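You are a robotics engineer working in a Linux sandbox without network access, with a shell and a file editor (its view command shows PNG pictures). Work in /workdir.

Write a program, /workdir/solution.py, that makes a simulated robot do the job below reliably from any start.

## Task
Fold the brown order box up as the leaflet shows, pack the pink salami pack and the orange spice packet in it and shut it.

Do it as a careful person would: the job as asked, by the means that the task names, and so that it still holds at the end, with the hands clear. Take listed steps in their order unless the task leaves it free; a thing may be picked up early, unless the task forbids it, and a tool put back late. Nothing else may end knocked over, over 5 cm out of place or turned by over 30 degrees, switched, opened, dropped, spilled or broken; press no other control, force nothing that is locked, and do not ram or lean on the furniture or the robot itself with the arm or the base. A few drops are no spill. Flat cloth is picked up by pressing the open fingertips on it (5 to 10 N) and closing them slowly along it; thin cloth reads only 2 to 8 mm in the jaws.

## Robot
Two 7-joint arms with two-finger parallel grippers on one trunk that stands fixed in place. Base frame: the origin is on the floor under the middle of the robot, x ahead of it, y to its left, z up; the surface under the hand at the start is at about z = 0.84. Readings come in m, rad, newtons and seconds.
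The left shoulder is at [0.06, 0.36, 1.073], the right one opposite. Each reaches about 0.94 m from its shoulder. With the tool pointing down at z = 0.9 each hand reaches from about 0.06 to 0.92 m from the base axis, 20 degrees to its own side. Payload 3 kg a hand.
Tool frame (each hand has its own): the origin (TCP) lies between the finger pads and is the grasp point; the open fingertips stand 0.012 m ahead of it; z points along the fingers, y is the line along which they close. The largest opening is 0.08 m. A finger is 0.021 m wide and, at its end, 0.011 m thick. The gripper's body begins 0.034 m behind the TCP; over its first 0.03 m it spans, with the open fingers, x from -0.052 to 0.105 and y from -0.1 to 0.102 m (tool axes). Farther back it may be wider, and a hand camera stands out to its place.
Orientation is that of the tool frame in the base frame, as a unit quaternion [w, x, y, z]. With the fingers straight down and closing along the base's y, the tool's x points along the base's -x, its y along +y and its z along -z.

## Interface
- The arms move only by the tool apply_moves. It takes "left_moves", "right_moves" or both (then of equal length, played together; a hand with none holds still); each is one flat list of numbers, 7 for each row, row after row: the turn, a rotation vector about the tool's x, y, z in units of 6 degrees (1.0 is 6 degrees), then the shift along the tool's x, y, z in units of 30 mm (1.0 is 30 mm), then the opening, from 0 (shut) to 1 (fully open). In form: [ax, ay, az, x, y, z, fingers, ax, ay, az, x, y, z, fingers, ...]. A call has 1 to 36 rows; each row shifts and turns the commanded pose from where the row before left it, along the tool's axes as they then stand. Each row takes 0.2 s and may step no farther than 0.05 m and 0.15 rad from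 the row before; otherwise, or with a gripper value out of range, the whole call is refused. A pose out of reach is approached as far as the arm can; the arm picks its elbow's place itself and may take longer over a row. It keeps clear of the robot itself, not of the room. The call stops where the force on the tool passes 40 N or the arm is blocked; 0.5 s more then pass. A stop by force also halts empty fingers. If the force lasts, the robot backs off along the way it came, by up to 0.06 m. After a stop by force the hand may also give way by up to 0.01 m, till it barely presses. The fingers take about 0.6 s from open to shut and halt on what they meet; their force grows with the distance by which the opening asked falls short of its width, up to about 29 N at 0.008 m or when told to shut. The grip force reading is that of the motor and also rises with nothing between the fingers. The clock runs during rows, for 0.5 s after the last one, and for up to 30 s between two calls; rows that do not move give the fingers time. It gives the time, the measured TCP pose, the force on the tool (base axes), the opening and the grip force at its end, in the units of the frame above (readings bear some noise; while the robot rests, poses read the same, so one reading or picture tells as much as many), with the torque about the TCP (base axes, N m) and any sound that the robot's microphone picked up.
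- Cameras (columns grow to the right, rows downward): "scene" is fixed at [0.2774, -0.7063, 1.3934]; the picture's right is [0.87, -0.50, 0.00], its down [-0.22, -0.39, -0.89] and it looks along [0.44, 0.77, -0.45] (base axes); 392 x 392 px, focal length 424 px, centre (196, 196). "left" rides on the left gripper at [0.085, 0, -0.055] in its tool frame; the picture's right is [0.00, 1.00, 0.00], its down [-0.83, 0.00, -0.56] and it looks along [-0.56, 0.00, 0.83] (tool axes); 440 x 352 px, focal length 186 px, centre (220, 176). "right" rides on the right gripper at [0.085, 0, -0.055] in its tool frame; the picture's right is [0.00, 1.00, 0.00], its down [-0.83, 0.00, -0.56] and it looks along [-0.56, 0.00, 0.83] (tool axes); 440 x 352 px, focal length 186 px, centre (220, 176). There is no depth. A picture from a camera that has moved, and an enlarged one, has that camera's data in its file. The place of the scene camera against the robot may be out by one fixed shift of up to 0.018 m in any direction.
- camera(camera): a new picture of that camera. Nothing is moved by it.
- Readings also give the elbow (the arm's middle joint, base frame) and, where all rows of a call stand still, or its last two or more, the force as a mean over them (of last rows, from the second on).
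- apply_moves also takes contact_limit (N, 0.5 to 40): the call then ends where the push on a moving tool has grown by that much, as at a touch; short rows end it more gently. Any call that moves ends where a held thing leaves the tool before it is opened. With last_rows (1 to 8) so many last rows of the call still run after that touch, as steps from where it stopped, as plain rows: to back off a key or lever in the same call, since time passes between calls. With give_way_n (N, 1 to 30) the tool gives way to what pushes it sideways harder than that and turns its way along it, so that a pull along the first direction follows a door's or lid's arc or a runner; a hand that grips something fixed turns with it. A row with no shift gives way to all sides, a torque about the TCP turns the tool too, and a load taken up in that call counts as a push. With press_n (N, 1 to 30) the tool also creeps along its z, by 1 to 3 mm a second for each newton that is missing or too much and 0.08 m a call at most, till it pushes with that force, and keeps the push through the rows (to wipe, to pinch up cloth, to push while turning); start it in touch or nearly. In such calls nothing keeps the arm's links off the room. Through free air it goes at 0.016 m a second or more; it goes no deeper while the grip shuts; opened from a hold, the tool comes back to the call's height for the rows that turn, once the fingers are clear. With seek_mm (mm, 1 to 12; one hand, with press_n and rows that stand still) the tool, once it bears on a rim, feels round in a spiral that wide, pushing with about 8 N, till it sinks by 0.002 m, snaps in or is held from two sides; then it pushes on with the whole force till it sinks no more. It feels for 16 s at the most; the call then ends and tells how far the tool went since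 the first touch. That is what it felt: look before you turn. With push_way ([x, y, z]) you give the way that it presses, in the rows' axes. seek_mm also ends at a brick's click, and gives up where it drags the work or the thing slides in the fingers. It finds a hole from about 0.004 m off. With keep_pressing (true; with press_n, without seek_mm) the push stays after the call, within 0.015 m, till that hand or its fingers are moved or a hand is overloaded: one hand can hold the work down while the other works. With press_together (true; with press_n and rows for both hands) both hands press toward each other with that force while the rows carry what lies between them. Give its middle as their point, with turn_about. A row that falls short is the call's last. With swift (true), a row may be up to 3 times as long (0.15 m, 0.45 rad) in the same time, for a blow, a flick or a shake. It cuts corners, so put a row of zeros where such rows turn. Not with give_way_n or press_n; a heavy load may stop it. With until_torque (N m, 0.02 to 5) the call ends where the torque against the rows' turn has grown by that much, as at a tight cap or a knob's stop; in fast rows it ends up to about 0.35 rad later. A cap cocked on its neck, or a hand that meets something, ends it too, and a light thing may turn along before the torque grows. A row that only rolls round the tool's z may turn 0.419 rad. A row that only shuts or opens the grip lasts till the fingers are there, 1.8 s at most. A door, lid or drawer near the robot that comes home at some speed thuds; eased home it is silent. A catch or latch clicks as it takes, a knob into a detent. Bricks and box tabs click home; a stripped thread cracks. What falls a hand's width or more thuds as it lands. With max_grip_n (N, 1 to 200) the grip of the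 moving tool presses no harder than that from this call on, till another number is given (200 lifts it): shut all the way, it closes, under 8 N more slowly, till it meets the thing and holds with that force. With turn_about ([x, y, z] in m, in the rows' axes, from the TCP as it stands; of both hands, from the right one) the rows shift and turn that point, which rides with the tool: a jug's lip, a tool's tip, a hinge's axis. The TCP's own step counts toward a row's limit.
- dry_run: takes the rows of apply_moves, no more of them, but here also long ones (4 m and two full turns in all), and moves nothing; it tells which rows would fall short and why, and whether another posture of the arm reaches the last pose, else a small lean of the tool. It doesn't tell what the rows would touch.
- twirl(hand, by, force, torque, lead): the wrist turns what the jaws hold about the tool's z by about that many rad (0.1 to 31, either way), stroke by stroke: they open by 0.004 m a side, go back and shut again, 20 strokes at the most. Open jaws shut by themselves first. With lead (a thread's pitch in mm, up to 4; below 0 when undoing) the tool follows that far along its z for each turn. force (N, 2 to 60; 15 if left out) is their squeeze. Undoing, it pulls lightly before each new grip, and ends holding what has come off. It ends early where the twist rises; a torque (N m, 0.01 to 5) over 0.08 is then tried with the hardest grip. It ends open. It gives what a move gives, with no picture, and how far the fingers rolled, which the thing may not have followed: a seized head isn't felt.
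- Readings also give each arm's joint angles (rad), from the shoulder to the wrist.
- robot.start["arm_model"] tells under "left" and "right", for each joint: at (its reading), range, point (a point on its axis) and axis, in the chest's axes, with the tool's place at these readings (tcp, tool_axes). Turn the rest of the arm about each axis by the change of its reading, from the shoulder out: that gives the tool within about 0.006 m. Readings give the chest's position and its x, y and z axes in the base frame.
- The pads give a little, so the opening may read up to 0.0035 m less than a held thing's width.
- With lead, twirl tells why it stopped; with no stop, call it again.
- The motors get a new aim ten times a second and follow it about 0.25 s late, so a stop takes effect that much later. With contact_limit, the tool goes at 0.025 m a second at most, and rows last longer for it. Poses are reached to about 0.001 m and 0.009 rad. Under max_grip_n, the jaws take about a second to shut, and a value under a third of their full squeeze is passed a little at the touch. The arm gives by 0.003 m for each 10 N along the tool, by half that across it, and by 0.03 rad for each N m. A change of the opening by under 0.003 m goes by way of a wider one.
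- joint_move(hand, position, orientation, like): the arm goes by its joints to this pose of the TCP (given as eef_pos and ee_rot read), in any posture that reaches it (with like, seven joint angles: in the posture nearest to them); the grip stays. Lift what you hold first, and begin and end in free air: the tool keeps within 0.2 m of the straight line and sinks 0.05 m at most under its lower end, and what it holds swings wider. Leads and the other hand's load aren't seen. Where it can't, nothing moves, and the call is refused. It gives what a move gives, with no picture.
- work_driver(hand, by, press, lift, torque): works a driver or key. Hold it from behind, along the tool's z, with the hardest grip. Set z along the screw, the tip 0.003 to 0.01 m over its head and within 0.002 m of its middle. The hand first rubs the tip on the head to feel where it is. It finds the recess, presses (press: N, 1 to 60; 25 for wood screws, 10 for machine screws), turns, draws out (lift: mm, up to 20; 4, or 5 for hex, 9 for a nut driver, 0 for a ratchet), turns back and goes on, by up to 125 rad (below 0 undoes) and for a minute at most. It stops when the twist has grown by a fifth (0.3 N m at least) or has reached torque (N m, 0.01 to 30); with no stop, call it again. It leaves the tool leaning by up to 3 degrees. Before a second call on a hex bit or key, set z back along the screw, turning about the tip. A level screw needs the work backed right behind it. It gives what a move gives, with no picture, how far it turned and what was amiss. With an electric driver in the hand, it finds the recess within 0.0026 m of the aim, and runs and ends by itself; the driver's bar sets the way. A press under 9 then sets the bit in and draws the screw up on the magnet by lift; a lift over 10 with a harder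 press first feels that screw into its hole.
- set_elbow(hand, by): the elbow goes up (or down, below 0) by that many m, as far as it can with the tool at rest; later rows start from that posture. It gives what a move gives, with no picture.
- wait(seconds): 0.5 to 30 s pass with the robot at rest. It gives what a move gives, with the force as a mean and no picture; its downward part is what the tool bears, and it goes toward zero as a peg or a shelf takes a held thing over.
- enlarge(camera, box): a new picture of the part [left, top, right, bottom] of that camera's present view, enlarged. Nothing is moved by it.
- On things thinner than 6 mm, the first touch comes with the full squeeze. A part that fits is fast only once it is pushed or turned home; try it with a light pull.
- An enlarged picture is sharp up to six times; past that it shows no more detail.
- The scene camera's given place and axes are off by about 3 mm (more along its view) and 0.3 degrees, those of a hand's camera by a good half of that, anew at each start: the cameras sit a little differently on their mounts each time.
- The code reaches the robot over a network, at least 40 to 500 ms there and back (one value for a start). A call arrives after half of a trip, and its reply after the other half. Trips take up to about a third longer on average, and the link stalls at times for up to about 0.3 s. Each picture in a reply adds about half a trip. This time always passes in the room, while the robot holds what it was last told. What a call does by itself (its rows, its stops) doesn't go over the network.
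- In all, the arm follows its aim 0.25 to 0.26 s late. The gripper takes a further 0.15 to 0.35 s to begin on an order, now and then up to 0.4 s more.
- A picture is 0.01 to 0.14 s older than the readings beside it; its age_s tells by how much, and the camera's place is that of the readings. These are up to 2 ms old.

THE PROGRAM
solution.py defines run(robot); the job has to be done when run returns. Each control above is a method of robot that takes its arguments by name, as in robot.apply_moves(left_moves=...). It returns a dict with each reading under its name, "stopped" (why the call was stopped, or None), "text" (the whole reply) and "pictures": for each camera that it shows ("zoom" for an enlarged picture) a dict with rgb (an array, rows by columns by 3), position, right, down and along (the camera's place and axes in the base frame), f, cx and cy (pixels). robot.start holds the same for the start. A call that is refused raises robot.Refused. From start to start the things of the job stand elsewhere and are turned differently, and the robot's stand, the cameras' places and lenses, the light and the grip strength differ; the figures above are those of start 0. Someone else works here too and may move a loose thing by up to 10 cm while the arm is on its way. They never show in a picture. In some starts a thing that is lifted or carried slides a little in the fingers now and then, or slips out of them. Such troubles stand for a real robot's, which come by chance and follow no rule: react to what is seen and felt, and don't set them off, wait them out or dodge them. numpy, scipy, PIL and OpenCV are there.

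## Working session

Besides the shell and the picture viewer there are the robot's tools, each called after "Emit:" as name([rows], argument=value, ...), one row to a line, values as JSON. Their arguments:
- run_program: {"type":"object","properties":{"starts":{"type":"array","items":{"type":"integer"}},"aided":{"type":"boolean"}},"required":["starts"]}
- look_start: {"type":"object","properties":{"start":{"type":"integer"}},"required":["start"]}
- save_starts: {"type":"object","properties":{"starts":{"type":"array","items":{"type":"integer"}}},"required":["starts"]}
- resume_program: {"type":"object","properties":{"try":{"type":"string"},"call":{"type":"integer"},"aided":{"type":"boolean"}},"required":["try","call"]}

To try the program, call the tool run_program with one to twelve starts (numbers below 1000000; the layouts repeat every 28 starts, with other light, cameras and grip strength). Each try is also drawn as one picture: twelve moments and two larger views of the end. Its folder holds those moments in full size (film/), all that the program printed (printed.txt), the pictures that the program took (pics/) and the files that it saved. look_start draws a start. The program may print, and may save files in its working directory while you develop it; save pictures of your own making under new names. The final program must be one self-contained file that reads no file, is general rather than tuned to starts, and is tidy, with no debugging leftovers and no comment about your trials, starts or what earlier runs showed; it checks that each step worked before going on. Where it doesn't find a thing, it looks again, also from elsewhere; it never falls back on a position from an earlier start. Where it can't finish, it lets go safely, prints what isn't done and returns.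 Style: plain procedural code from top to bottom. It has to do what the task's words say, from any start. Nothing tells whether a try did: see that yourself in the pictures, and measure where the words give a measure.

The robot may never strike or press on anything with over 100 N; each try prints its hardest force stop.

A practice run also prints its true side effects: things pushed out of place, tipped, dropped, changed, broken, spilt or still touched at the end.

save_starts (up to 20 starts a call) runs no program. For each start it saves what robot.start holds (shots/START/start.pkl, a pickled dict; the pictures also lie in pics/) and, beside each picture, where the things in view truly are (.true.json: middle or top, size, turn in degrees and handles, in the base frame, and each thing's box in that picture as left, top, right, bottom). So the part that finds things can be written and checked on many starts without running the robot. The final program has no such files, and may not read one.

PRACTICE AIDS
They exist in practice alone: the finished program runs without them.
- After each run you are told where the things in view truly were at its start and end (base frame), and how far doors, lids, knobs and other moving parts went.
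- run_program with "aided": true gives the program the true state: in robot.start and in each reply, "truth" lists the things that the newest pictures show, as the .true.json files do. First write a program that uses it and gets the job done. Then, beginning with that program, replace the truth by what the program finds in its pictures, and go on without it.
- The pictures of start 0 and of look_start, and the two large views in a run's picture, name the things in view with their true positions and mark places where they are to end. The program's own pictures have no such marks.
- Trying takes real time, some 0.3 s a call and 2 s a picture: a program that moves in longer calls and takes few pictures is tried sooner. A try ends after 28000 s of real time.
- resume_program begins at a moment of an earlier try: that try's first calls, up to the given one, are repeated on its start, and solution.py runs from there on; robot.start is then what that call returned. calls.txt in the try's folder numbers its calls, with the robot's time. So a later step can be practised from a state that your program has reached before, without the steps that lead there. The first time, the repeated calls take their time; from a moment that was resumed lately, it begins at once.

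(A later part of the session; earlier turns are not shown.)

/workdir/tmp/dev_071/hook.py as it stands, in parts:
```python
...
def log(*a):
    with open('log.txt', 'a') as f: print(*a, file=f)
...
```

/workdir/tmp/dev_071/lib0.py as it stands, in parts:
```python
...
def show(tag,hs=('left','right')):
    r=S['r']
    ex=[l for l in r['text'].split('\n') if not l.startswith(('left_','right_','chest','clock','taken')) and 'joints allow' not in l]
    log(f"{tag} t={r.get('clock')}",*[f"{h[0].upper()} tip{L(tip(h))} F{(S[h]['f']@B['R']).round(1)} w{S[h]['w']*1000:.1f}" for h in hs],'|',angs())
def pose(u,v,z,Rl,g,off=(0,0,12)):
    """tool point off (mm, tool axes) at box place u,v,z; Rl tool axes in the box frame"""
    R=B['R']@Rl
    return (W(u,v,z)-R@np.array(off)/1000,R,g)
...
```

Emit:
run_program(starts=[1,29,57,85,113,141], aided=true)

```text
start 1: the program ran to its end; ended at 363 s after 157 calls; force stops 0; side effects: none; picture: runs/076_start1/film.png
truly, at the start (base frame, m): brown order box middle [0.251, 0.674, 0.841], turned -41.0 degrees; pink salami pack middle [0.594, 0.234, 0.853], turned -36.0 degrees; brown order box inside top [0.253, 0.677, 0.843], turned -41.0 degrees; orange spice packet middle [0.65, 0.294, 0.852], turned -45.0 degrees; brown order box right inner wall middle [0.391, 0.552, 0.841], turned to -0.0 degrees (shut 90.0, open 0.0); brown order box right wall top middle [0.366, 0.574, 0.841], turned to -0.0 degrees (shut 90.0, open 0.0); brown order box right outer wall middle [0.341, 0.596, 0.841], turned to -0.0 degrees (shut 90.0, open 0.0); brown order box right front ear middle [0.281, 0.548, 0.841], turned to -0.0 degrees (shut 90.0, open 0.0); brown order box right back ear middle [0.379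, 0.662, 0.841], turned to 0.0 degrees (shut 90.0, open 0.0); small steel tray middle [0.619, 0.264, 0.846], turned -40.0 degrees; brown order box right lid wing middle [0.425, 0.724, 0.841], turned to 0.0 degrees (shut 90.0, open 0.0); order box leaflet middle [0.737, 0.503, 0.973], turned -45.0 degrees; brown order box front wall middle [0.201, 0.616, 0.841], turned to 0.0 degrees (shut 90.0, open 0.0); brown order box back wall middle [0.301, 0.732, 0.841], turned to -0.0 degrees (shut 90.0, open 0.0); brown order box lid middle [0.35, 0.789, 0.841], turned to -0.0 degrees (shut 90.0, open 0.0)
truly, at the end (base frame, m): brown order box middle [0.332, 0.467, 0.841], turned -57.0 degrees; pink salami pack middle [0.594, 0.234, 0.853], turned -36.0 degrees; brown order box inside top [0.335, 0.469, 0.843], turned -57.0 degrees; orange spice packet middle [0.65, 0.294, 0.852], turned -45.0 degrees; brown order box right front ear middle [0.326, 0.338, 0.842], turned to 0.2 degrees (shut 90.0, open 0.0); brown order box front wall middle [0.268, 0.425, 0.842], turned to 1.0 degrees (shut 90.0, open 0.0); brown order box right outer wall middle [0.397, 0.367, 0.842], turned to 0.2 degrees (shut 90.0, open 0.0); brown order box right wall top middle [0.415, 0.338, 0.842], turned to 0.0 degrees (shut 90.0, open 0.0); brown order box right inner wall middle [0.433, 0.311, 0.842], turned to 0.0 degrees (shut 90.0, open 0.0); brown order box left front ear middle [0.212, 0.514, 0.842], turned to 0.0 degrees (shut 90.0, open 0.0); brown order box right back ear middle [0.436, 0.409, 0.869], turned to -1.2 degrees (shut 90.0, open 0.0); brown order box back wall middle [0.38, 0.498, 0.87], turned to 70.6 degrees (shut 90.0, open 0.0); brown order box right lid wing middle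 [0.451, 0.426, 0.942], turned to 0.0 degrees (shut 90.0, open 0.0); brown order box left outer wall middle [0.267, 0.567, 0.842], turned to 0.1 degrees (shut 90.0, open 0.0); brown order box lid middle [0.398, 0.509, 0.943], turned to 4.7 degrees (shut 90.0, open 0.0); brown order box left back ear middle [0.322, 0.586, 0.869], turned to -1.2 degrees (shut 90.0, open 0.0)
truly, parts that move: brown order box right inner wall turns from 90 (shut) to 0 (open) degrees: -0 at the start, -0 to -0 on the way, 0 at the end; brown order box right wall top turns from 90 (shut) to 0 (open) degrees: -0 at the start, -0 to -0 on the way, 0 at the end; brown order box right outer wall turns from 90 (shut) to 0 (open) degrees: -0 at the start, -0 to 0.2 on the way, 0.2 at the end; brown order box right front ear turns from 90 (shut) to 0 (open) degrees: -0 at the start, -0 to 0.2 on the way, 0.2 at the end; brown order box right back ear turns from 90 (shut) to 0 (open) degrees: 0 at the start, -2.8 to 0 on the way, -1.2 at the end; brown order box right lid wing turns from 90 (shut) to 0 (open) degrees: 0 at the start, 0 to 0 on the way, 0 at the end; brown order box front wall turns from 90 (shut) to 0 (open) degrees: 0 at the start, 0 to 3 on the way, 1 at the end; brown order box back wall turns from 90 (shut) to 0 (open) degrees: -0 at the start, -0 to 137.9 on the way, 70.6 at the end
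fold_front_wall: the right hand cannot reach its place
while letting go: the right hand cannot reach its place
fold_front_wall: the right hand cannot reach its place
while letting go: the right hand cannot reach its place
fold_front_wall: the right hand cannot reach its place
while letting go: the right hand cannot reach its place
Not done: fold front wall, build right side, open lid wide, build left side, prepare right wing, prepare left wing, prepare tuck, place for packing, pack salami, pack spice, bring lid over, shut lid

start 29: the program ran to its end; ended at 398 s after 174 calls; force stops 0; side effects: none; picture: runs/076_start29/film.png
truly, at the start (base frame, m): brown order box middle [0.251, 0.674, 0.841], turned -41.0 degrees; pink salami pack middle [0.594, 0.234, 0.853], turned -36.0 degrees; brown order box inside top [0.253, 0.677, 0.843], turned -41.0 degrees; orange spice packet middle [0.65, 0.294, 0.852], turned -45.0 degrees; brown order box right front ear middle [0.281, 0.548, 0.841], turned to -0.0 degrees (shut 90.0, open 0.0); brown order box right inner wall middle [0.391, 0.552, 0.841], turned to -0.0 degrees (shut 90.0, open 0.0); brown order box right wall top middle [0.366, 0.574, 0.841], turned to -0.0 degrees (shut 90.0, open 0.0); brown order box right outer wall middle [0.341, 0.596, 0.841], turned to -0.0 degrees (shut 90.0, open 0.0); small steel tray middle [0.619, 0.264, 0.846], turned -40.0 degrees; brown order box front wall middle [0.201, 0.616, 0.841], turned to 0.0 degrees (shut 90.0, open 0.0); brown order box right back ear middle [0.379, 0.662, 0.841], turned to 0.0 degrees (shut 90.0, open 0.0); brown order box back wall middle [0.301, 0.732, 0.841], turned to -0.0 degrees (shut 90.0, open 0.0);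 brown order box right lid wing middle [0.425, 0.724, 0.841], turned to 0.0 degrees (shut 90.0, open 0.0)
truly, at the end (base frame, m): brown order box middle [0.323, 0.464, 0.841], turned -57.0 degrees; pink salami pack middle [0.594, 0.234, 0.853], turned -36.0 degrees; brown order box inside top [0.327, 0.466, 0.843], turned -57.0 degrees; orange spice packet middle [0.65, 0.294, 0.852], turned -45.0 degrees; brown order box right front ear middle [0.317, 0.335, 0.842], turned to 0.3 degrees (shut 90.0, open 0.0); brown order box front wall middle [0.259, 0.423, 0.842], turned to 0.6 degrees (shut 90.0, open 0.0); brown order box right outer wall middle [0.388, 0.364, 0.842], turned to 0.1 degrees (shut 90.0, open 0.0); brown order box right wall top middle [0.406, 0.336, 0.842], turned to 0.1 degrees (shut 90.0, open 0.0); brown order box right inner wall middle [0.424, 0.308, 0.842], turned to 0.1 degrees (shut 90.0, open 0.0); brown order box left front ear middle [0.203, 0.512, 0.842], turned to 0.0 degrees (shut 90.0, open 0.0); brown order box right back ear middle [0.429, 0.407, 0.868], turned to -1.4 degrees (shut 90.0, open 0.0); brown order box back wall middle [0.373, 0.496, 0.87], turned to 66.9 degrees (shut 90.0, open 0.0); brown order box right lid wing middle [0.444, 0.424, 0.941], turned to 0.0 degrees (shut 90.0, open 0.0); brown order box lid middle [0.391, 0.507, 0.942], turned to 11.2 degrees (shut 90.0, open 0.0); brown order box left outer wall middle [0.259, 0.565, 0.842], turned to 0.2 degrees (shut 90.0, open 0.0); brown order box left back ear middle [0.316, 0.584, 0.868], turned to -1.4 degrees (shut 90.0, open 0.0)
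truly, parts that move: brown order box right front ear turns from 90 (shut) to 0 (open) degrees: -0 at the start, -0 to 0.3 on the way, 0.3 at the end; brown order box right inner wall turns from 90 (shut) to 0 (open) degrees: -0 at the start, -0 to 0.1 on the way, 0.1 at the end; brown order box right wall top turns from 90 (shut) to 0 (open) degrees: -0 at the start, -0.1 to 0.1 on the way, 0.1 at the end; brown order box right outer wall turns from 90 (shut) to 0 (open) degrees: -0 at the start, -0 to 0.1 on the way, 0.1 at the end; brown order box front wall turns from 90 (shut) to 0 (open) degrees: 0 at the start, 0 to 0.6 on the way, 0.6 at the end; brown order box right back ear turns from 90 (shut) to 0 (open) degrees: 0 at the start, -1.4 to 0 on the way, -1.4 at the end; brown order box back wall turns from 90 (shut) to 0 (open) degrees: -0 at the start, -0 to 136.1 on the way, 66.9 at the end; brown order box right lid wing turns from 90 (shut) to 0 (open) degrees: 0 at the start, 0 to 0 on the way, 0 at the end
fold_front_wall: the right hand cannot reach its place
while letting go: the right hand cannot reach its place
fold_front_wall: the right hand cannot reach its place
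while letting go: the right hand cannot reach its place
fold_front_wall: the right hand cannot reach its place
while letting go: the right hand cannot reach its place
Not done: fold front wall, build right side, open lid wide, build left side, prepare right wing, prepare left wing, prepare tuck, place for packing, pack salami, pack spice, bring lid over, shut lid

start 57: the program ran to its end; ended at 89 s after 73 calls; force stops 0; side effects: none; picture: runs/076_start57/film.png
truly, at the start (base frame, m): brown order box middle [0.251, 0.674, 0.841], turned -41.0 degrees; pink salami pack middle [0.594, 0.234, 0.853], turned -36.0 degrees; brown order box inside top [0.253, 0.677, 0.843], turned -41.0 degrees; orange spice packet middle [0.65, 0.293, 0.852], turned -45.0 degrees; brown order box right inner wall middle [0.391, 0.552, 0.841], turned to -0.0 degrees (shut 90.0, open 0.0); brown order box right wall top middle [0.366, 0.574, 0.841], turned to -0.0 degrees (shut 90.0, open 0.0); small steel tray middle [0.619, 0.264, 0.846], turned -40.0 degrees; brown order box right outer wall middle [0.341, 0.596, 0.841], turned to -0.0 degrees (shut 90.0, open 0.0); order box leaflet middle [0.737, 0.503, 0.973], turned -45.0 degrees; brown order box right back ear middle [0.38, 0.662, 0.841], turned to 0.0 degrees (shut 90.0, open 0.0); brown order box right front ear middle [0.281, 0.548, 0.841], turned to -0.0 degrees (shut 90.0, open 0.0); brown order box right lid wing middle [0.425, 0.724, 0.841], turned to 0.0 degrees (shut 90.0, open 0.0); brown order box back wall middle [0.301, 0.732, 0.841], turned to -0.0 degrees (shut 90.0, open 0.0); brown order box front wall middle [0.201, 0.616, 0.841], turned to 0.0 degrees (shut 90.0, open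 0.0)
truly, at the end (base frame, m): brown order box middle [0.251, 0.674, 0.841], turned -41.0 degrees; pink salami pack middle [0.594, 0.234, 0.853], turned -36.0 degrees; brown order box inside top [0.253, 0.677, 0.843], turned -41.0 degrees; orange spice packet middle [0.65, 0.293, 0.852], turned -45.0 degrees; brown order box right front ear middle [0.281, 0.548, 0.841], turned to -0.0 degrees (shut 90.0, open 0.0); food box middle [0.622, 1.046, 1.36], turned -45.0 degrees; lid middle [0.622, 1.046, 1.389], turned -45.0 degrees; brown order box front wall middle [0.201, 0.616, 0.841], turned to 0.0 degrees (shut 90.0, open 0.0); brown order box right inner wall middle [0.391, 0.552, 0.841], turned to -0.0 degrees (shut 90.0, open 0.0); brown order box right wall top middle [0.366, 0.574, 0.841], turned to -0.0 degrees (shut 90.0, open 0.0); brown order box right outer wall middle [0.341, 0.596, 0.841], turned to -0.0 degrees (shut 90.0, open 0.0)
truly, parts that move: brown order box right inner wall turns from 90 (shut) to 0 (open) degrees: -0 at the start, -0 to -0 on the way, -0 at the end; brown order box right wall top turns from 90 (shut) to 0 (open) degrees: -0 at the start, -0 to -0 on the way, -0 at the end; brown order box right outer wall turns from 90 (shut) to 0 (open) degrees: -0 at the start, -0 to -0 on the way, -0 at the end; brown order box right back ear turns from 90 (shut) to 0 (open) degrees: 0 at the start, 0 to 0 on the way, 0 at the end; brown order box right front ear turns from 90 (shut) to 0 (open) degrees: -0 at the start, -0 to -0 on the way, -0 at the end; brown order box right lid wing turns from 90 (shut) to 0 (open) degrees: 0 at the start, 0 to 0 on the way, 0 at the end; brown order box back wall turns from 90 (shut) to 0 (open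) degrees: -0 at the start, -0 to -0 on the way, -0 at the end; brown order box front wall turns from 90 (shut) to 0 (open) degrees: 0 at the start, 0 to 0 on the way, 0 at the end
survey: the salami pack was not found
survey: the salami pack was not found
survey: the salami pack was not found
Not done: survey, lay blank ready, calibrate, raise back wall, fold front wall, build right side, open lid wide, build left side, prepare right wing, prepare left wing, prepare tuck, place for packing, pack salami, pack spice, bring lid over, shut lid

start 85: the program ran to its end; ended at 779 s after 388 calls; force stops 1, the hardest at 40 N; side effects: order right dust is still touched; picture: runs/076_start85/film.png
truly, at the start (base frame, m): brown order box middle [0.251, 0.674, 0.841], turned -41.0 degrees; pink salami pack middle [0.594, 0.234, 0.853], turned -36.0 degrees; brown order box inside top [0.253, 0.677, 0.843], turned -41.0 degrees; orange spice packet middle [0.65, 0.293, 0.852], turned -45.0 degrees; brown order box right inner wall middle [0.391, 0.552, 0.841], turned to -0.0 degrees (shut 90.0, open 0.0); brown order box right wall top middle [0.366, 0.574, 0.841], turned to -0.0 degrees (shut 90.0, open 0.0); brown order box right outer wall middle [0.341, 0.596, 0.841], turned to -0.0 degrees (shut 90.0, open 0.0); brown order box right front ear middle [0.281, 0.548, 0.841], turned to -0.0 degrees (shut 90.0, open 0.0); brown order box right back ear middle [0.38, 0.662, 0.841], turned to 0.0 degrees (shut 90.0, open 0.0); small steel tray middle [0.619, 0.264, 0.846], turned -40.0 degrees; brown order box right lid wing middle [0.425, 0.724, 0.841], turned to 0.0 degrees (shut 90.0, open 0.0); brown order box front wall middle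 [0.201, 0.616, 0.841], turned to 0.0 degrees (shut 90.0, open 0.0); brown order box back wall middle [0.301, 0.732, 0.841], turned to -0.0 degrees (shut 90.0, open 0.0); brown order box lid middle [0.35, 0.789, 0.841], turned to -0.0 degrees (shut 90.0, open 0.0); order box leaflet middle [0.737, 0.503, 0.973], turned -45.0 degrees; brown order box tuck flap middle [0.397, 0.843, 0.841], turned to -0.0 degrees (shut 90.0, open 0.0)
truly, at the end (base frame, m): brown order box middle [0.424, 0.411, 0.843], turned -91.0 degrees; pink salami pack middle [0.594, 0.234, 0.853], turned -36.0 degrees; brown order box inside top [0.428, 0.411, 0.844], turned -91.0 degrees; orange spice packet middle [0.65, 0.293, 0.852], turned -45.0 degrees; brown order box right lid wing middle [0.498, 0.315, 0.945], turned to 25.3 degrees (shut 90.0, open 0.0); brown order box right wall top middle [0.423, 0.327, 0.905], turned to 90.3 degrees (shut 90.0, open 0.0); brown order box right back ear middle [0.453, 0.326, 0.876], turned to 89.3 degrees (shut 90.0, open 0.0); brown order box lid middle [0.507, 0.412, 0.938], turned to -32.0 degrees (shut 90.0, open 0.0); brown order box right outer wall middle [0.423, 0.323, 0.875], turned to 89.5 degrees (shut 90.0, open 0.0); brown order box right inner wall middle [0.423, 0.33, 0.876], turned to 89.0 degrees (shut 90.0, open 0.0); brown order box tuck flap middle [0.553, 0.412, 0.993], turned to -0.9 degrees (shut 90.0, open 0.0); brown order box back wall middle [0.475, 0.411, 0.873], turned to 82.6 degrees (shut 90.0, open 0.0); small steel tray middle [0.619, 0.264, 0.846], turned -40.0 degrees; brown order box front wall middle [0.376, 0.412, 0.873], turned to 87.6 degrees (shut 90.0, open 0.0); brown order box left lid wing middle [0.508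, 0.511, 0.936], turned to 0.7 degrees (shut 90.0, open 0.0); brown order box left wall top middle [0.425, 0.497, 0.903], turned to 88.4 degrees (shut 90.0, open 0.0)
truly, parts that move: brown order box right inner wall turns from 90 (shut) to 0 (open) degrees: -0 at the start, -0 to 111.9 on the way, 89 at the end; brown order box right wall top turns from 90 (shut) to 0 (open) degrees: -0 at the start, -0 to 94.2 on the way, 90.3 at the end; brown order box right outer wall turns from 90 (shut) to 0 (open) degrees: -0 at the start, -0.2 to 90.4 on the way, 89.5 at the end; brown order box right front ear turns from 90 (shut) to 0 (open) degrees: -0 at the start, -29.5 to 161.7 on the way, 89.3 at the end; brown order box right back ear turns from 90 (shut) to 0 (open) degrees: 0 at the start, -3 to 154.6 on the way, 89.3 at the end; brown order box right lid wing turns from 90 (shut) to 0 (open) degrees: 0 at the start, -0.5 to 47.8 on the way, 25.3 at the end; brown order box front wall turns from 90 (shut) to 0 (open) degrees: 0 at the start, 0 to 150.1 on the way, 87.6 at the end; brown order box back wall turns from 90 (shut) to 0 (open) degrees: -0 at the start, -0 to 137.9 on the way, 82.6 at the end
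prepare_right_wing: the right hand cannot reach its place
prepare_right_wing: the right hand cannot reach its place
prepare_right_wing: the right hand cannot reach its place
Not done: prepare right wing, prepare left wing, prepare tuck, place for packing, pack salami, pack spice, bring lid over, shut lid

start 113: the program ran to its end; ended at 335 s after 160 calls; force stops 0; side effects: none; picture: runs/076_start113/film.png
truly, at the start (base frame, m): brown order box middle [0.251, 0.674, 0.841], turned -41.0 degrees; pink salami pack middle [0.594, 0.234, 0.853], turned -36.0 degrees; brown order box inside top [0.253, 0.677, 0.843], turned -41.0 degrees; orange spice packet middle [0.65, 0.293, 0.852], turned -45.0 degrees; brown order box right wall top middle [0.366, 0.574, 0.841], turned to -0.0 degrees (shut 90.0, open 0.0); brown order box right inner wall middle [0.391, 0.552, 0.841], turned to -0.0 degrees (shut 90.0, open 0.0); brown order box right outer wall middle [0.341, 0.596, 0.841], turned to -0.0 degrees (shut 90.0, open 0.0); brown order box right front ear middle [0.281, 0.548, 0.841], turned to -0.0 degrees (shut 90.0, open 0.0); brown order box right back ear middle [0.38, 0.662, 0.841], turned to 0.0 degrees (shut 90.0, open 0.0); brown order box front wall middle [0.201, 0.616, 0.841], turned to 0.0 degrees (shut 90.0, open 0.0); brown order box right lid wing middle [0.425, 0.724, 0.841], turned to 0.0 degrees (shut 90.0, open 0.0); brown order box back wall middle [0.301, 0.732, 0.841], turned to -0.0 degrees (shut 90.0, open 0.0); small steel tray middle [0.619, 0.264, 0.846], turned -40.0 degrees; brown order box lid middle [0.35, 0.789, 0.841], turned to -0.0 degrees (shut 90.0, open 0.0); brown order box left front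 ear middle [0.122, 0.685, 0.841], turned to -0.0 degrees (shut 90.0, open 0.0); brown order box left outer wall middle [0.161, 0.752, 0.841], turned to -0.0 degrees (shut 90.0, open 0.0)
truly, at the end (base frame, m): brown order box middle [0.333, 0.467, 0.841], turned -57.0 degrees; pink salami pack middle [0.594, 0.234, 0.853], turned -36.0 degrees; brown order box inside top [0.336, 0.469, 0.843], turned -57.0 degrees; orange spice packet middle [0.65, 0.293, 0.852], turned -45.0 degrees; brown order box right front ear middle [0.326, 0.337, 0.842], turned to 0.4 degrees (shut 90.0, open 0.0); brown order box front wall middle [0.268, 0.425, 0.842], turned to 1.1 degrees (shut 90.0, open 0.0); brown order box right outer wall middle [0.397, 0.366, 0.842], turned to 0.5 degrees (shut 90.0, open 0.0); brown order box right wall top middle [0.415, 0.338, 0.842], turned to 0.2 degrees (shut 90.0, open 0.0); brown order box right inner wall middle [0.433, 0.31, 0.843], turned to 0.1 degrees (shut 90.0, open 0.0); brown order box left front ear middle [0.213, 0.514, 0.842], turned to 0.0 degrees (shut 90.0, open 0.0); brown order box right back ear middle [0.437, 0.409, 0.868], turned to -1.2 degrees (shut 90.0, open 0.0); brown order box back wall middle [0.381, 0.497, 0.87], turned to 69.3 degrees (shut 90.0, open 0.0); brown order box right lid wing middle [0.454, 0.426, 0.941], turned to 0.0 degrees (shut 90.0, open 0.0); brown order box left outer wall middle [0.269, 0.567, 0.842], turned to 0.1 degrees (shut 90.0, open 0.0); brown order box lid middle [0.401, 0.51, 0.942], turned to 4.4 degrees (shut 90.0, open 0.0); brown order box left back ear middle [0.324, 0.586, 0.868], turned to -1.2 degrees (shut 90.0, open 0.0)
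truly, parts that move: brown order box right wall top turns from 90 (shut) to 0 (open) degrees: -0 at the start, -0 to 0.2 on the way, 0.2 at the end; brown order box right inner wall turns from 90 (shut) to 0 (open) degrees: -0 at the start, -0 to 0.1 on the way, 0.1 at the end; brown order box right outer wall turns from 90 (shut) to 0 (open) degrees: -0 at the start, -0 to 0.5 on the way, 0.5 at the end; brown order box right front ear turns from 90 (shut) to 0 (open) degrees: -0 at the start, -0 to 0.4 on the way, 0.4 at the end; brown order box right back ear turns from 90 (shut) to 0 (open) degrees: 0 at the start, -1.2 to 0 on the way, -1.2 at the end; brown order box front wall turns from 90 (shut) to 0 (open) degrees: 0 at the start, 0 to 2.9 on the way, 1.1 at the end; brown order box right lid wing turns from 90 (shut) to 0 (open) degrees: 0 at the start, 0 to 0 on the way, 0 at the end; brown order box back wall turns from 90 (shut) to 0 (open) degrees: -0 at the start, -0 to 138 on the way, 69.3 at the end
fold_front_wall: the right hand cannot reach its place
while letting go: the right hand cannot reach its place
fold_front_wall: the right hand cannot reach its place
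while letting go: the right hand cannot reach its place
fold_front_wall: the right hand cannot reach its place
while letting go: the right hand cannot reach its place
Not done: fold front wall, build right side, open lid wide, build left side, prepare right wing, prepare left wing, prepare tuck, place for packing, pack salami, pack spice, bring lid over, shut lid

start 141: the program ran to its end; ended at 968 s after 430 calls; force stops 0; side effects: order right dust is still touched; picture: runs/076_start141/film.png
truly, at the start (base frame, m): brown order box middle [0.251, 0.674, 0.841], turned -41.0 degrees; pink salami pack middle [0.594, 0.234, 0.853], turned -36.0 degrees; brown order box inside top [0.253, 0.677, 0.843], turned -41.0 degrees; orange spice packet middle [0.65, 0.293, 0.852], turned -45.0 degrees; brown order box right inner wall middle [0.391, 0.552, 0.841], turned to -0.0 degrees (shut 90.0, open 0.0); brown order box right wall top middle [0.366, 0.574, 0.841], turned to -0.0 degrees (shut 90.0, open 0.0); brown order box right front ear middle [0.281, 0.548, 0.841], turned to -0.0 degrees (shut 90.0, open 0.0); brown order box right outer wall middle [0.341, 0.596, 0.841], turned to -0.0 degrees (shut 90.0, open 0.0); brown order box right back ear middle [0.38, 0.662, 0.841], turned to 0.0 degrees (shut 90.0, open 0.0); small steel tray middle [0.619, 0.264, 0.846], turned -40.0 degrees; brown order box front wall middle [0.201, 0.616, 0.841], turned to 0.0 degrees (shut 90.0, open 0.0); order box leaflet middle [0.737, 0.503, 0.973], turned -45.0 degrees; brown order box right lid wing middle [0.425, 0.724, 0.841], turned to 0.0 degrees (shut 90.0, open 0.0)
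truly, at the end (base frame, m): brown order box middle [0.423, 0.409, 0.841], turned -90.0 degrees; pink salami pack middle [0.594, 0.234, 0.853], turned -36.0 degrees; brown order box inside top [0.427, 0.409, 0.843], turned -90.0 degrees; orange spice packet middle [0.65, 0.293, 0.852], turned -45.0 degrees; brown order box right lid wing middle [0.495, 0.312, 0.943], turned to 26.1 degrees (shut 90.0, open 0.0); brown order box right wall top middle [0.423, 0.324, 0.902], turned to 91.5 degrees (shut 90.0, open 0.0); brown order box right back ear middle [0.452, 0.324, 0.872], turned to 89.3 degrees (shut 90.0, open 0.0); brown order box lid middle [0.504, 0.408, 0.938], turned to -31.5 degrees (shut 90.0, open 0.0); brown order box right outer wall middle [0.423, 0.32, 0.872], turned to 89.5 degrees (shut 90.0, open 0.0); brown order box tuck flap middle [0.548, 0.408, 0.994], turned to -0.9 degrees (shut 90.0, open 0.0); brown order box right inner wall middle [0.423, 0.327, 0.873], turned to 87.9 degrees (shut 90.0, open 0.0); brown order box back wall middle [0.473, 0.409, 0.872], turned to 83.8 degrees (shut 90.0, open 0.0); small steel tray middle [0.619, 0.264, 0.846], turned -40.0 degrees; brown order box left lid wing middle [0.504, 0.507, 0.937], turned to 0.6 degrees (shut 90.0, open 0.0); brown order box front wall middle [0.375, 0.409, 0.872], turned to 87.6 degrees (shut 90.0, open 0.0); brown order box left wall top middle [0.424, 0.494, 0.902], turned to 92.5 degrees (shut 90.0, open 0.0)
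truly, parts that move: brown order box right inner wall turns from 90 (shut) to 0 (open) degrees: -0 at the start, -0 to 109.8 on the way, 87.9 at the end; brown order box right wall top turns from 90 (shut) to 0 (open) degrees: -0 at the start, -0 to 97.4 on the way, 91.5 at the end; brown order box right front ear turns from 90 (shut) to 0 (open) degrees: -0 at the start, -33.7 to 164.1 on the way, 89.3 at the end; brown order box right outer wall turns from 90 (shut) to 0 (open) degrees: -0 at the start, -0.2 to 90.4 on the way, 89.5 at the end; brown order box right back ear turns from 90 (shut) to 0 (open) degrees: 0 at the start, -2.8 to 158.9 on the way, 89.3 at the end; brown order box front wall turns from 90 (shut) to 0 (open) degrees: 0 at the start, 0 to 151.1 on the way, 87.6 at the end; brown order box right lid wing turns from 90 (shut) to 0 (open) degrees: 0 at the start, -0.9 to 49.5 on the way, 26.1 at the end; brown order box tuck flap turns from 90 (shut) to 0 (open) degrees: -0 at the start, -4.4 to 10.4 on the way, -0.9 at the end
survey: the right hand cannot reach its place
survey: the spice packet was not found
fold_front_wall: the right hand cannot reach its place
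while letting go: the right hand cannot reach its place
prepare_right_wing: the right hand cannot reach its place
prepare_right_wing: the right hand cannot reach its place
prepare_right_wing: the right hand cannot reach its place
Not done: prepare right wing, prepare left wing, prepare tuck, place for packing, pack salami, pack spice, bring lid over, shut lid
```

```bash
cd /workdir; cat > dev/show.sh <<'E'
# show.sh RUN START STEP NLINES [SKIP]
sed -n "/== $3/,\$p" /workdir/runs/$(printf %03d $1)_start$2/log.txt | sed -E "s/the force on the tool passed its limit/FORCE/; s/\(the readings are from after the stop\)//; s/; the commanded pose.*//; s/ cov[0-9.]+ mis/ m/; s/ [0-9.]+s \|\|/ ||/; s/ \| *$//; s/:[0-9]+ / /; s/(left|right) OOR: row [0-9]+ \(//; s/'hardest press of base, trunk or arm so far: [0-9]+ N'//" | tail -n +${5:-1} | head -$4 | cut -c1-220
E
sh dev/show.sh 76 1 raise_back_wall 32 22; echo; sh dev/show.sh 76 85 fold_front_wall 30;  echo; sh dev/show.sh 76 57 survey 26
```

```text
 93 go_near L -164,90,348.2 F0,-0,0 w79.9 q-0.3,-1.3,-0.6,2.6,-0.3,1.6,-1.1
 FIT7 l 337,464,-6.6 BW=8 m0.15 || err -0.2,-0.7,0.4 
 96 fold_back_wall L -45,224,31.4 F-0,-0,0 w79.9 q1.0,-0.3,-1.9,2.4,-0.2,0.9,-0.9
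 97 fold_back_wall L -45,220,15.2 F-2,-4,32 w78.2 q1.0,-0.4,-2.0,2.5,-0.2,0.8,-0.9
 98 fold_back_wall L -46,55,194.6 F0,2,-0 w24.1 q-0.0,-0.8,-0.7,2.7,-0.2,1.3,-0.5
 99 fold_back_wall L -45,38,189.9 F1,-0,1 w23.9 q-0.0,-0.8,-0.7,2.7,-0.2,1.3,-0.5
 100 fold_back_wall L -45,46,184.1 F-1,-0,-1 w23.9 q-0.1,-1.0,-0.4,2.9,-0.5,1.1,-0.3
 101 pinch L -44,46,184.9 F-0,1,0 w1.9 q-0.1,-1.0,-0.4,2.9,-0.5,1.1,-0.3
 102 fold_back_wall R 202,-183,120.3 F-0,-0,0 w5.0 q0.1,1.0,1.1,1.5,-0.9,0.8,-0.1
 103 go_near R 182,-666,289.8 F0,0,1 w79.6 q-1.6,0.9,2.2,2.3,-0.7,1.5,0.2
 104 swing_to R 182,-667,289.4 F0,-0,-0 w79.6 q0.4,-0.5,-0.0,2.4,-0.0,1.2,-0.4
 105 carry L -46,46,184.8 F-1,-0,1 w1.9 q-0.1,-0.9,-0.3,2.9,-0.3,1.1,-0.1
 106 fold_back_wall L -46,-44,160.6 F1,-0,2 w1.9 q0.0,-0.7,0.4,2.9,-0.5,1.2,0.6
 107 fold_back_wall L -45,-89,126.1 F-1,-1,1 w1.9 q-0.0,-0.4,0.7,2.8,-0.6,1.3,0.9
 108 fold_back_wall L -45,-114,92.1 F1,1,3 w2.3 q-0.1,-0.1,0.8,2.7,-0.7,1.4,1.2
 109 fold_back_wall L -44,-51,159.1 F0,-0,0 w1.9 q0.0,-0.7,0.3,2.9,-0.4,1.1,0.5
 110 fold_back_wall L -45,69,184.5 F-0,-0,-1 w1.9 q-0.1,-0.8,-0.4,2.8,-0.2,1.1,-0.2
 111 carry L -44,69,183.6 F-0,0,0 w1.9 q-0.1,-0.8,-0.6,2.7,-0.4,1.2,-0.8
 112 carry L -45,69,184.9 F0,0,0 w1.9 q0.2,-0.6,-0.7,2.6,-0.4,1.2,-1.2
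 113 drag_to_edge L -45,69,184.8 F0,-0,0 w56.4 q0.2,-0.6,-0.7,2.6,-0.4,1.2,-1.2
 114 drag_to_edge L -44,74,234.2 F0,-1,-0 w56.4 q0.2,-0.6,-0.7,2.5,-0.4,1.3,-1.2
 115 go_near L -178,22,348.0 F0,2,0 w80.0 q0.1,-1.0,-0.8,2.3,-0.3,1.6,-1.5
 117 go_near R 206,-48,347.0 F-1,0,-0 w79.6 q0.8,0.5,0.3,1.2,0.2,1.4,-1.2
 118 swing_to R 205,-49,347.6 F0,0,-1 w79.6 q0.8,0.5,0.3,1.2,0.2,1.4,-1.2
 FIT8 lr 331,466,-57.1 BW=71 L=4 m0.17 || err -1.3,-1.2,-0.1 
== fold_front_wall call 120 t=298.5 real 539s
 121 turn_up_front_wall R 205,-41,348.3 F0,0,0 w39.5 q0.8,0.5,0.3,1.2,0.2,1.3,-1.2
 122 swing_to R 69,-129,121.3 F-1,0,0 w39.5 q1.2,0.5,0.3,2.0,-2.5,1.2,1.1
 123 turn_up_front_wall R 70,-129,26.9 F0,0,-0 w39.5 q1.2,0.8,0.2,1.9,-2.5,1.3,1.2 |  !! ["row 3: the arm would meet the robot's body; short by 0.025 m and 0.0 rad)"]
PRINT fold_front_wall: the right hand cannot reach its place
 124 ease_off L -178,31,347.9 F0,-0,-0 w80.0 q0.1,-1.0,-0.8,2.3,-0.3,1.6,-1.5
 125 let_go L -178,31,347.9 F0,0,-0 w80.0 q0.1,-1.0,-0.8,2.3,-0.3,1.6,-1.5

== fold_front_wall call 122 t=268.8 real 513s
 123 turn_up_front_wall R 199,-47,349.1 F-0,0,0 w40.0 q0.8,0.5,0.3,1.2,0.2,1.4,-1.1
 124 swing_to R 69,-128,121.5 F-1,0,-0 w40.0 q1.2,0.5,0.3,2.0,-2.5,1.1,1.1
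 125 turn_up_front_wall R 69,-127,2.3 F1,0,-0 w40.0 q1.2,0.8,0.2,1.9,-2.5,1.3,1.2
 126 turn_up_front_wall R 58,-84,2.8 F0,1,0 w40.0 q1.2,0.9,0.2,1.7,-2.6,1.2,1.1
 127 pinch R 58,-84,2.4 F0,0,-0 w2.4 q1.2,0.9,0.2,1.7,-2.6,1.2,1.1
 128 turn_up_front_wall R 59,-43,42.0 F-1,1,2 w2.4 q0.8,1.2,0.8,0.9,-0.6,1.2,-0.8
 129 turn_up_front_wall R 59,-61,38.0 F0,-0,2 w2.4 q0.7,0.9,0.7,1.5,-1.0,0.6,-0.4
 130 carry R 59,-60,39.4 F0,0,1 w2.4 q1.0,1.1,0.5,0.9,-0.9,0.9,0.0
 131 turn_up_front_wall R 59,-61,39.1 F-0,-0,0 w59.6 q1.0,1.1,0.5,0.9,-0.9,0.9,0.0
 132 turn_up_front_wall R 66,-77,133.3 F-1,1,-0 w59.6 q1.0,1.0,0.5,1.0,-0.8,1.0,0.0
 133 go_near L -179,17,347.3 F0,1,0 w80.0 q1.0,-0.9,-1.2,1.8,-0.5,1.8,-1.7
  REFUSED joint_move it found no way there; nothing moved
 136 go_near R 203,6,350.4 F0,-0,0 w79.7 q0.4,0.6,0.9,1.3,-0.3,1.2,-0.4
 FIT9 lr 422,494,-89.4 FW=47 BW=66 L=5 m0.25 || err -0.9,-0.7,-0.4 
 139 fold_front_wall R 143,0,27.6 F0,-1,1 w71.7 q0.5,1.0,0.7,1.4,-0.6,0.6,-0.3
 140 fold_front_wall R 137,1,14.1 F1,0,1 w71.7 q0.6,1.0,0.7,1.4,-0.6,0.6,-0.3
 141 bear_down R 137,1,6.9 F5,-3,20 w71.9 q0.6,1.1,0.7,1.4,-0.6,0.5,-0.3
 142 fold_front_wall L -18,-115,24.5 F0,-0,-1 w3.4 q0.2,-0.5,-0.9,3.0,-0.8,0.6,-0.0
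 143 fold_front_wall L -18,-25,43.8 F1,-1,3 w3.4 q0.5,-0.3,-1.0,2.8,-0.5,0.6,-0.1
 144 fold_front_wall L -18,-16,34.8 F-0,-6,7 w3.4 q0.6,-0.2,-1.0,2.8,-0.4,0.5,-0.1
 145 fold_front_wall L -18,-11,27.2 F2,-11,20 w3.6 q0.6,-0.2,-1.1,2.8,-0.3,0.5,-0.2
 146 fold_front_wall L -19,-65,51.7 F0,-1,1 w3.5 q0.3,-0.5,-0.9,2.9,-0.6,0.6,-0.0
 147 fold_front_wall L -102,-83,124.3 F0,-1,-0 w3.5 q0.2,-0.6,-0.9,2.7,-0.6,0.9,-0.2
 148 ease_off R 136,2,7.3 F-2,3,14 w71.4 q0.6,1.0,0.7,1.4,-0.6,0.5,-0.3
 149 fold_front_wall R 157,-0,79.7 F-0,0,0 w71.5 q0.5,0.9,0.7,1.5,-0.5,0.6,-0.3
 150 go_near L -178,23,347.6 F0,0,0 w80.0 q1.0,-0.8,-1.3,1.7,-0.4,1.7,-1.8
 151 swing_to L -178,23,347.3 F-0,0,0 w80.0 q-0.5,-0.0,-0.3,1.8,0.2,1.7,-2.4
 153 go_near R 202,5,349.9 F0,0,0 w79.5 q0.4,0.6,0.9,1.2,-0.3,1.2,-0.4
 FIT10 lr 423,492,-89.8 FW=83 BW=66 L=5 LFE=-10 RFE=-12 m0.27 || err 0.2,-0.6,0.2 

== survey call 0 t=0 real 0s
 3 go_near R -1246,210,288.3 F-0,0,0 w79.9 q0.1,-0.5,-0.4,2.4,-0.2,1.3,-0.2
 4 go_near L -532,-123,333.5 F0,-0,0 w80.3 q-0.1,-0.1,0.3,1.9,0.0,1.3,0.2
 6 go_near R -1246,209,288.2 F1,-0,0 w79.9 q0.1,-0.5,-0.4,2.4,-0.2,1.3,-0.2
 7 go_near L -776,-65,334.7 F0,-1,-1 w80.3 q0.2,0.3,0.5,1.5,-0.1,1.4,0.7
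 9 go_near R -1246,208,287.8 F-0,0,0 w79.9 q0.1,-0.5,-0.4,2.4,-0.2,1.3,-0.2
 10 go_near L -279,-131,334.5 F0,-0,0 w80.3 q-0.3,-0.2,-0.0,2.0,-0.0,1.3,-0.3
 12 go_near R -1245,181,288.0 F0,-1,-1 w79.9 q0.1,-0.5,-0.4,2.4,-0.2,1.3,-0.2
 13 go_near L -69,73,334.1 F-1,-1,-1 w80.3 q-0.5,-0.6,-0.3,2.4,-0.2,1.4,-0.7
 16 go_near R 257,-282,240.0 F0,-1,1 w79.9 q0.9,0.6,0.5,1.3,-0.1,1.5,1.0
 17 swing_to R 257,-282,240.3 F0,-0,-1 w79.9 q1.0,0.5,0.3,1.3,-0.0,1.4,0.9
 19 go_near R 348,-382,239.8 F0,1,0 w79.9 q0.9,0.1,0.3,1.9,0.1,1.3,0.8
 20 swing_to R 347,-382,240.7 F-1,-1,-0 w79.9 q0.7,0.1,0.5,1.9,0.1,1.3,0.8
 22 go_near R 213,-288,241.1 F0,-0,0 w79.9 q1.0,0.6,0.5,1.2,-0.1,1.5,1.1
 23 swing_to R 212,-288,240.5 F-1,0,0 w79.9 q1.1,0.6,0.3,1.2,-0.0,1.5,1.0
 25 go_near R 189,-293,239.4 F0,-0,-1 w79.9 q1.1,0.6,0.3,1.2,-0.0,1.5,1.0 |  !! ['row 1: the arm would meet the other arm; short by 0.005 m and 0.0 rad)']
 26 swing_to R 189,-293,239.6 F0,0,0 w79.9 q1.1,0.6,0.3,1.2,-0.0,1.5,1.0
PRINT survey: the salami pack was not found
 28 ease_off L 42,6,334.2 F0,0,0 w80.3 q-0.5,-0.6,-0.3,2.4,-0.2,1.4,-0.7
 29 let_go L 42,6,334.2 F-0,0,0 w80.3 q-0.5,-0.6,-0.3,2.4,-0.2,1.4,-0.7
 30 let_go L -105,174,384.5 F0,-1,-1 w80.3 q0.5,-0.3,-1.5,1.6,-0.3,1.5,-1.0
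 31 ease_off R 189,-293,239.4 F0,0,-0 w79.9 q1.1,0.6,0.3,1.2,-0.0,1.5,1.0
 32 let_go R 189,-293,239.4 F-0,0,-0 w79.9 q1.1,0.6,0.3,1.2,-0.0,1.5,1.0
 33 let_go R 193,-286,289.6 F0,-0,1 w79.9 q1.1,0.7,0.3,0.9,-0.0,1.6,1.0
 36 go_near R 256,-282,239.7 F-0,0,0 w79.9 q1.0,0.5,0.3,1.3,-0.0,1.4,0.9
 37 swing_to R 257,-283,239.9 F0,-0,0 w79.9 q1.0,0.5,0.3,1.3,-0.0,1.4,0.9
```

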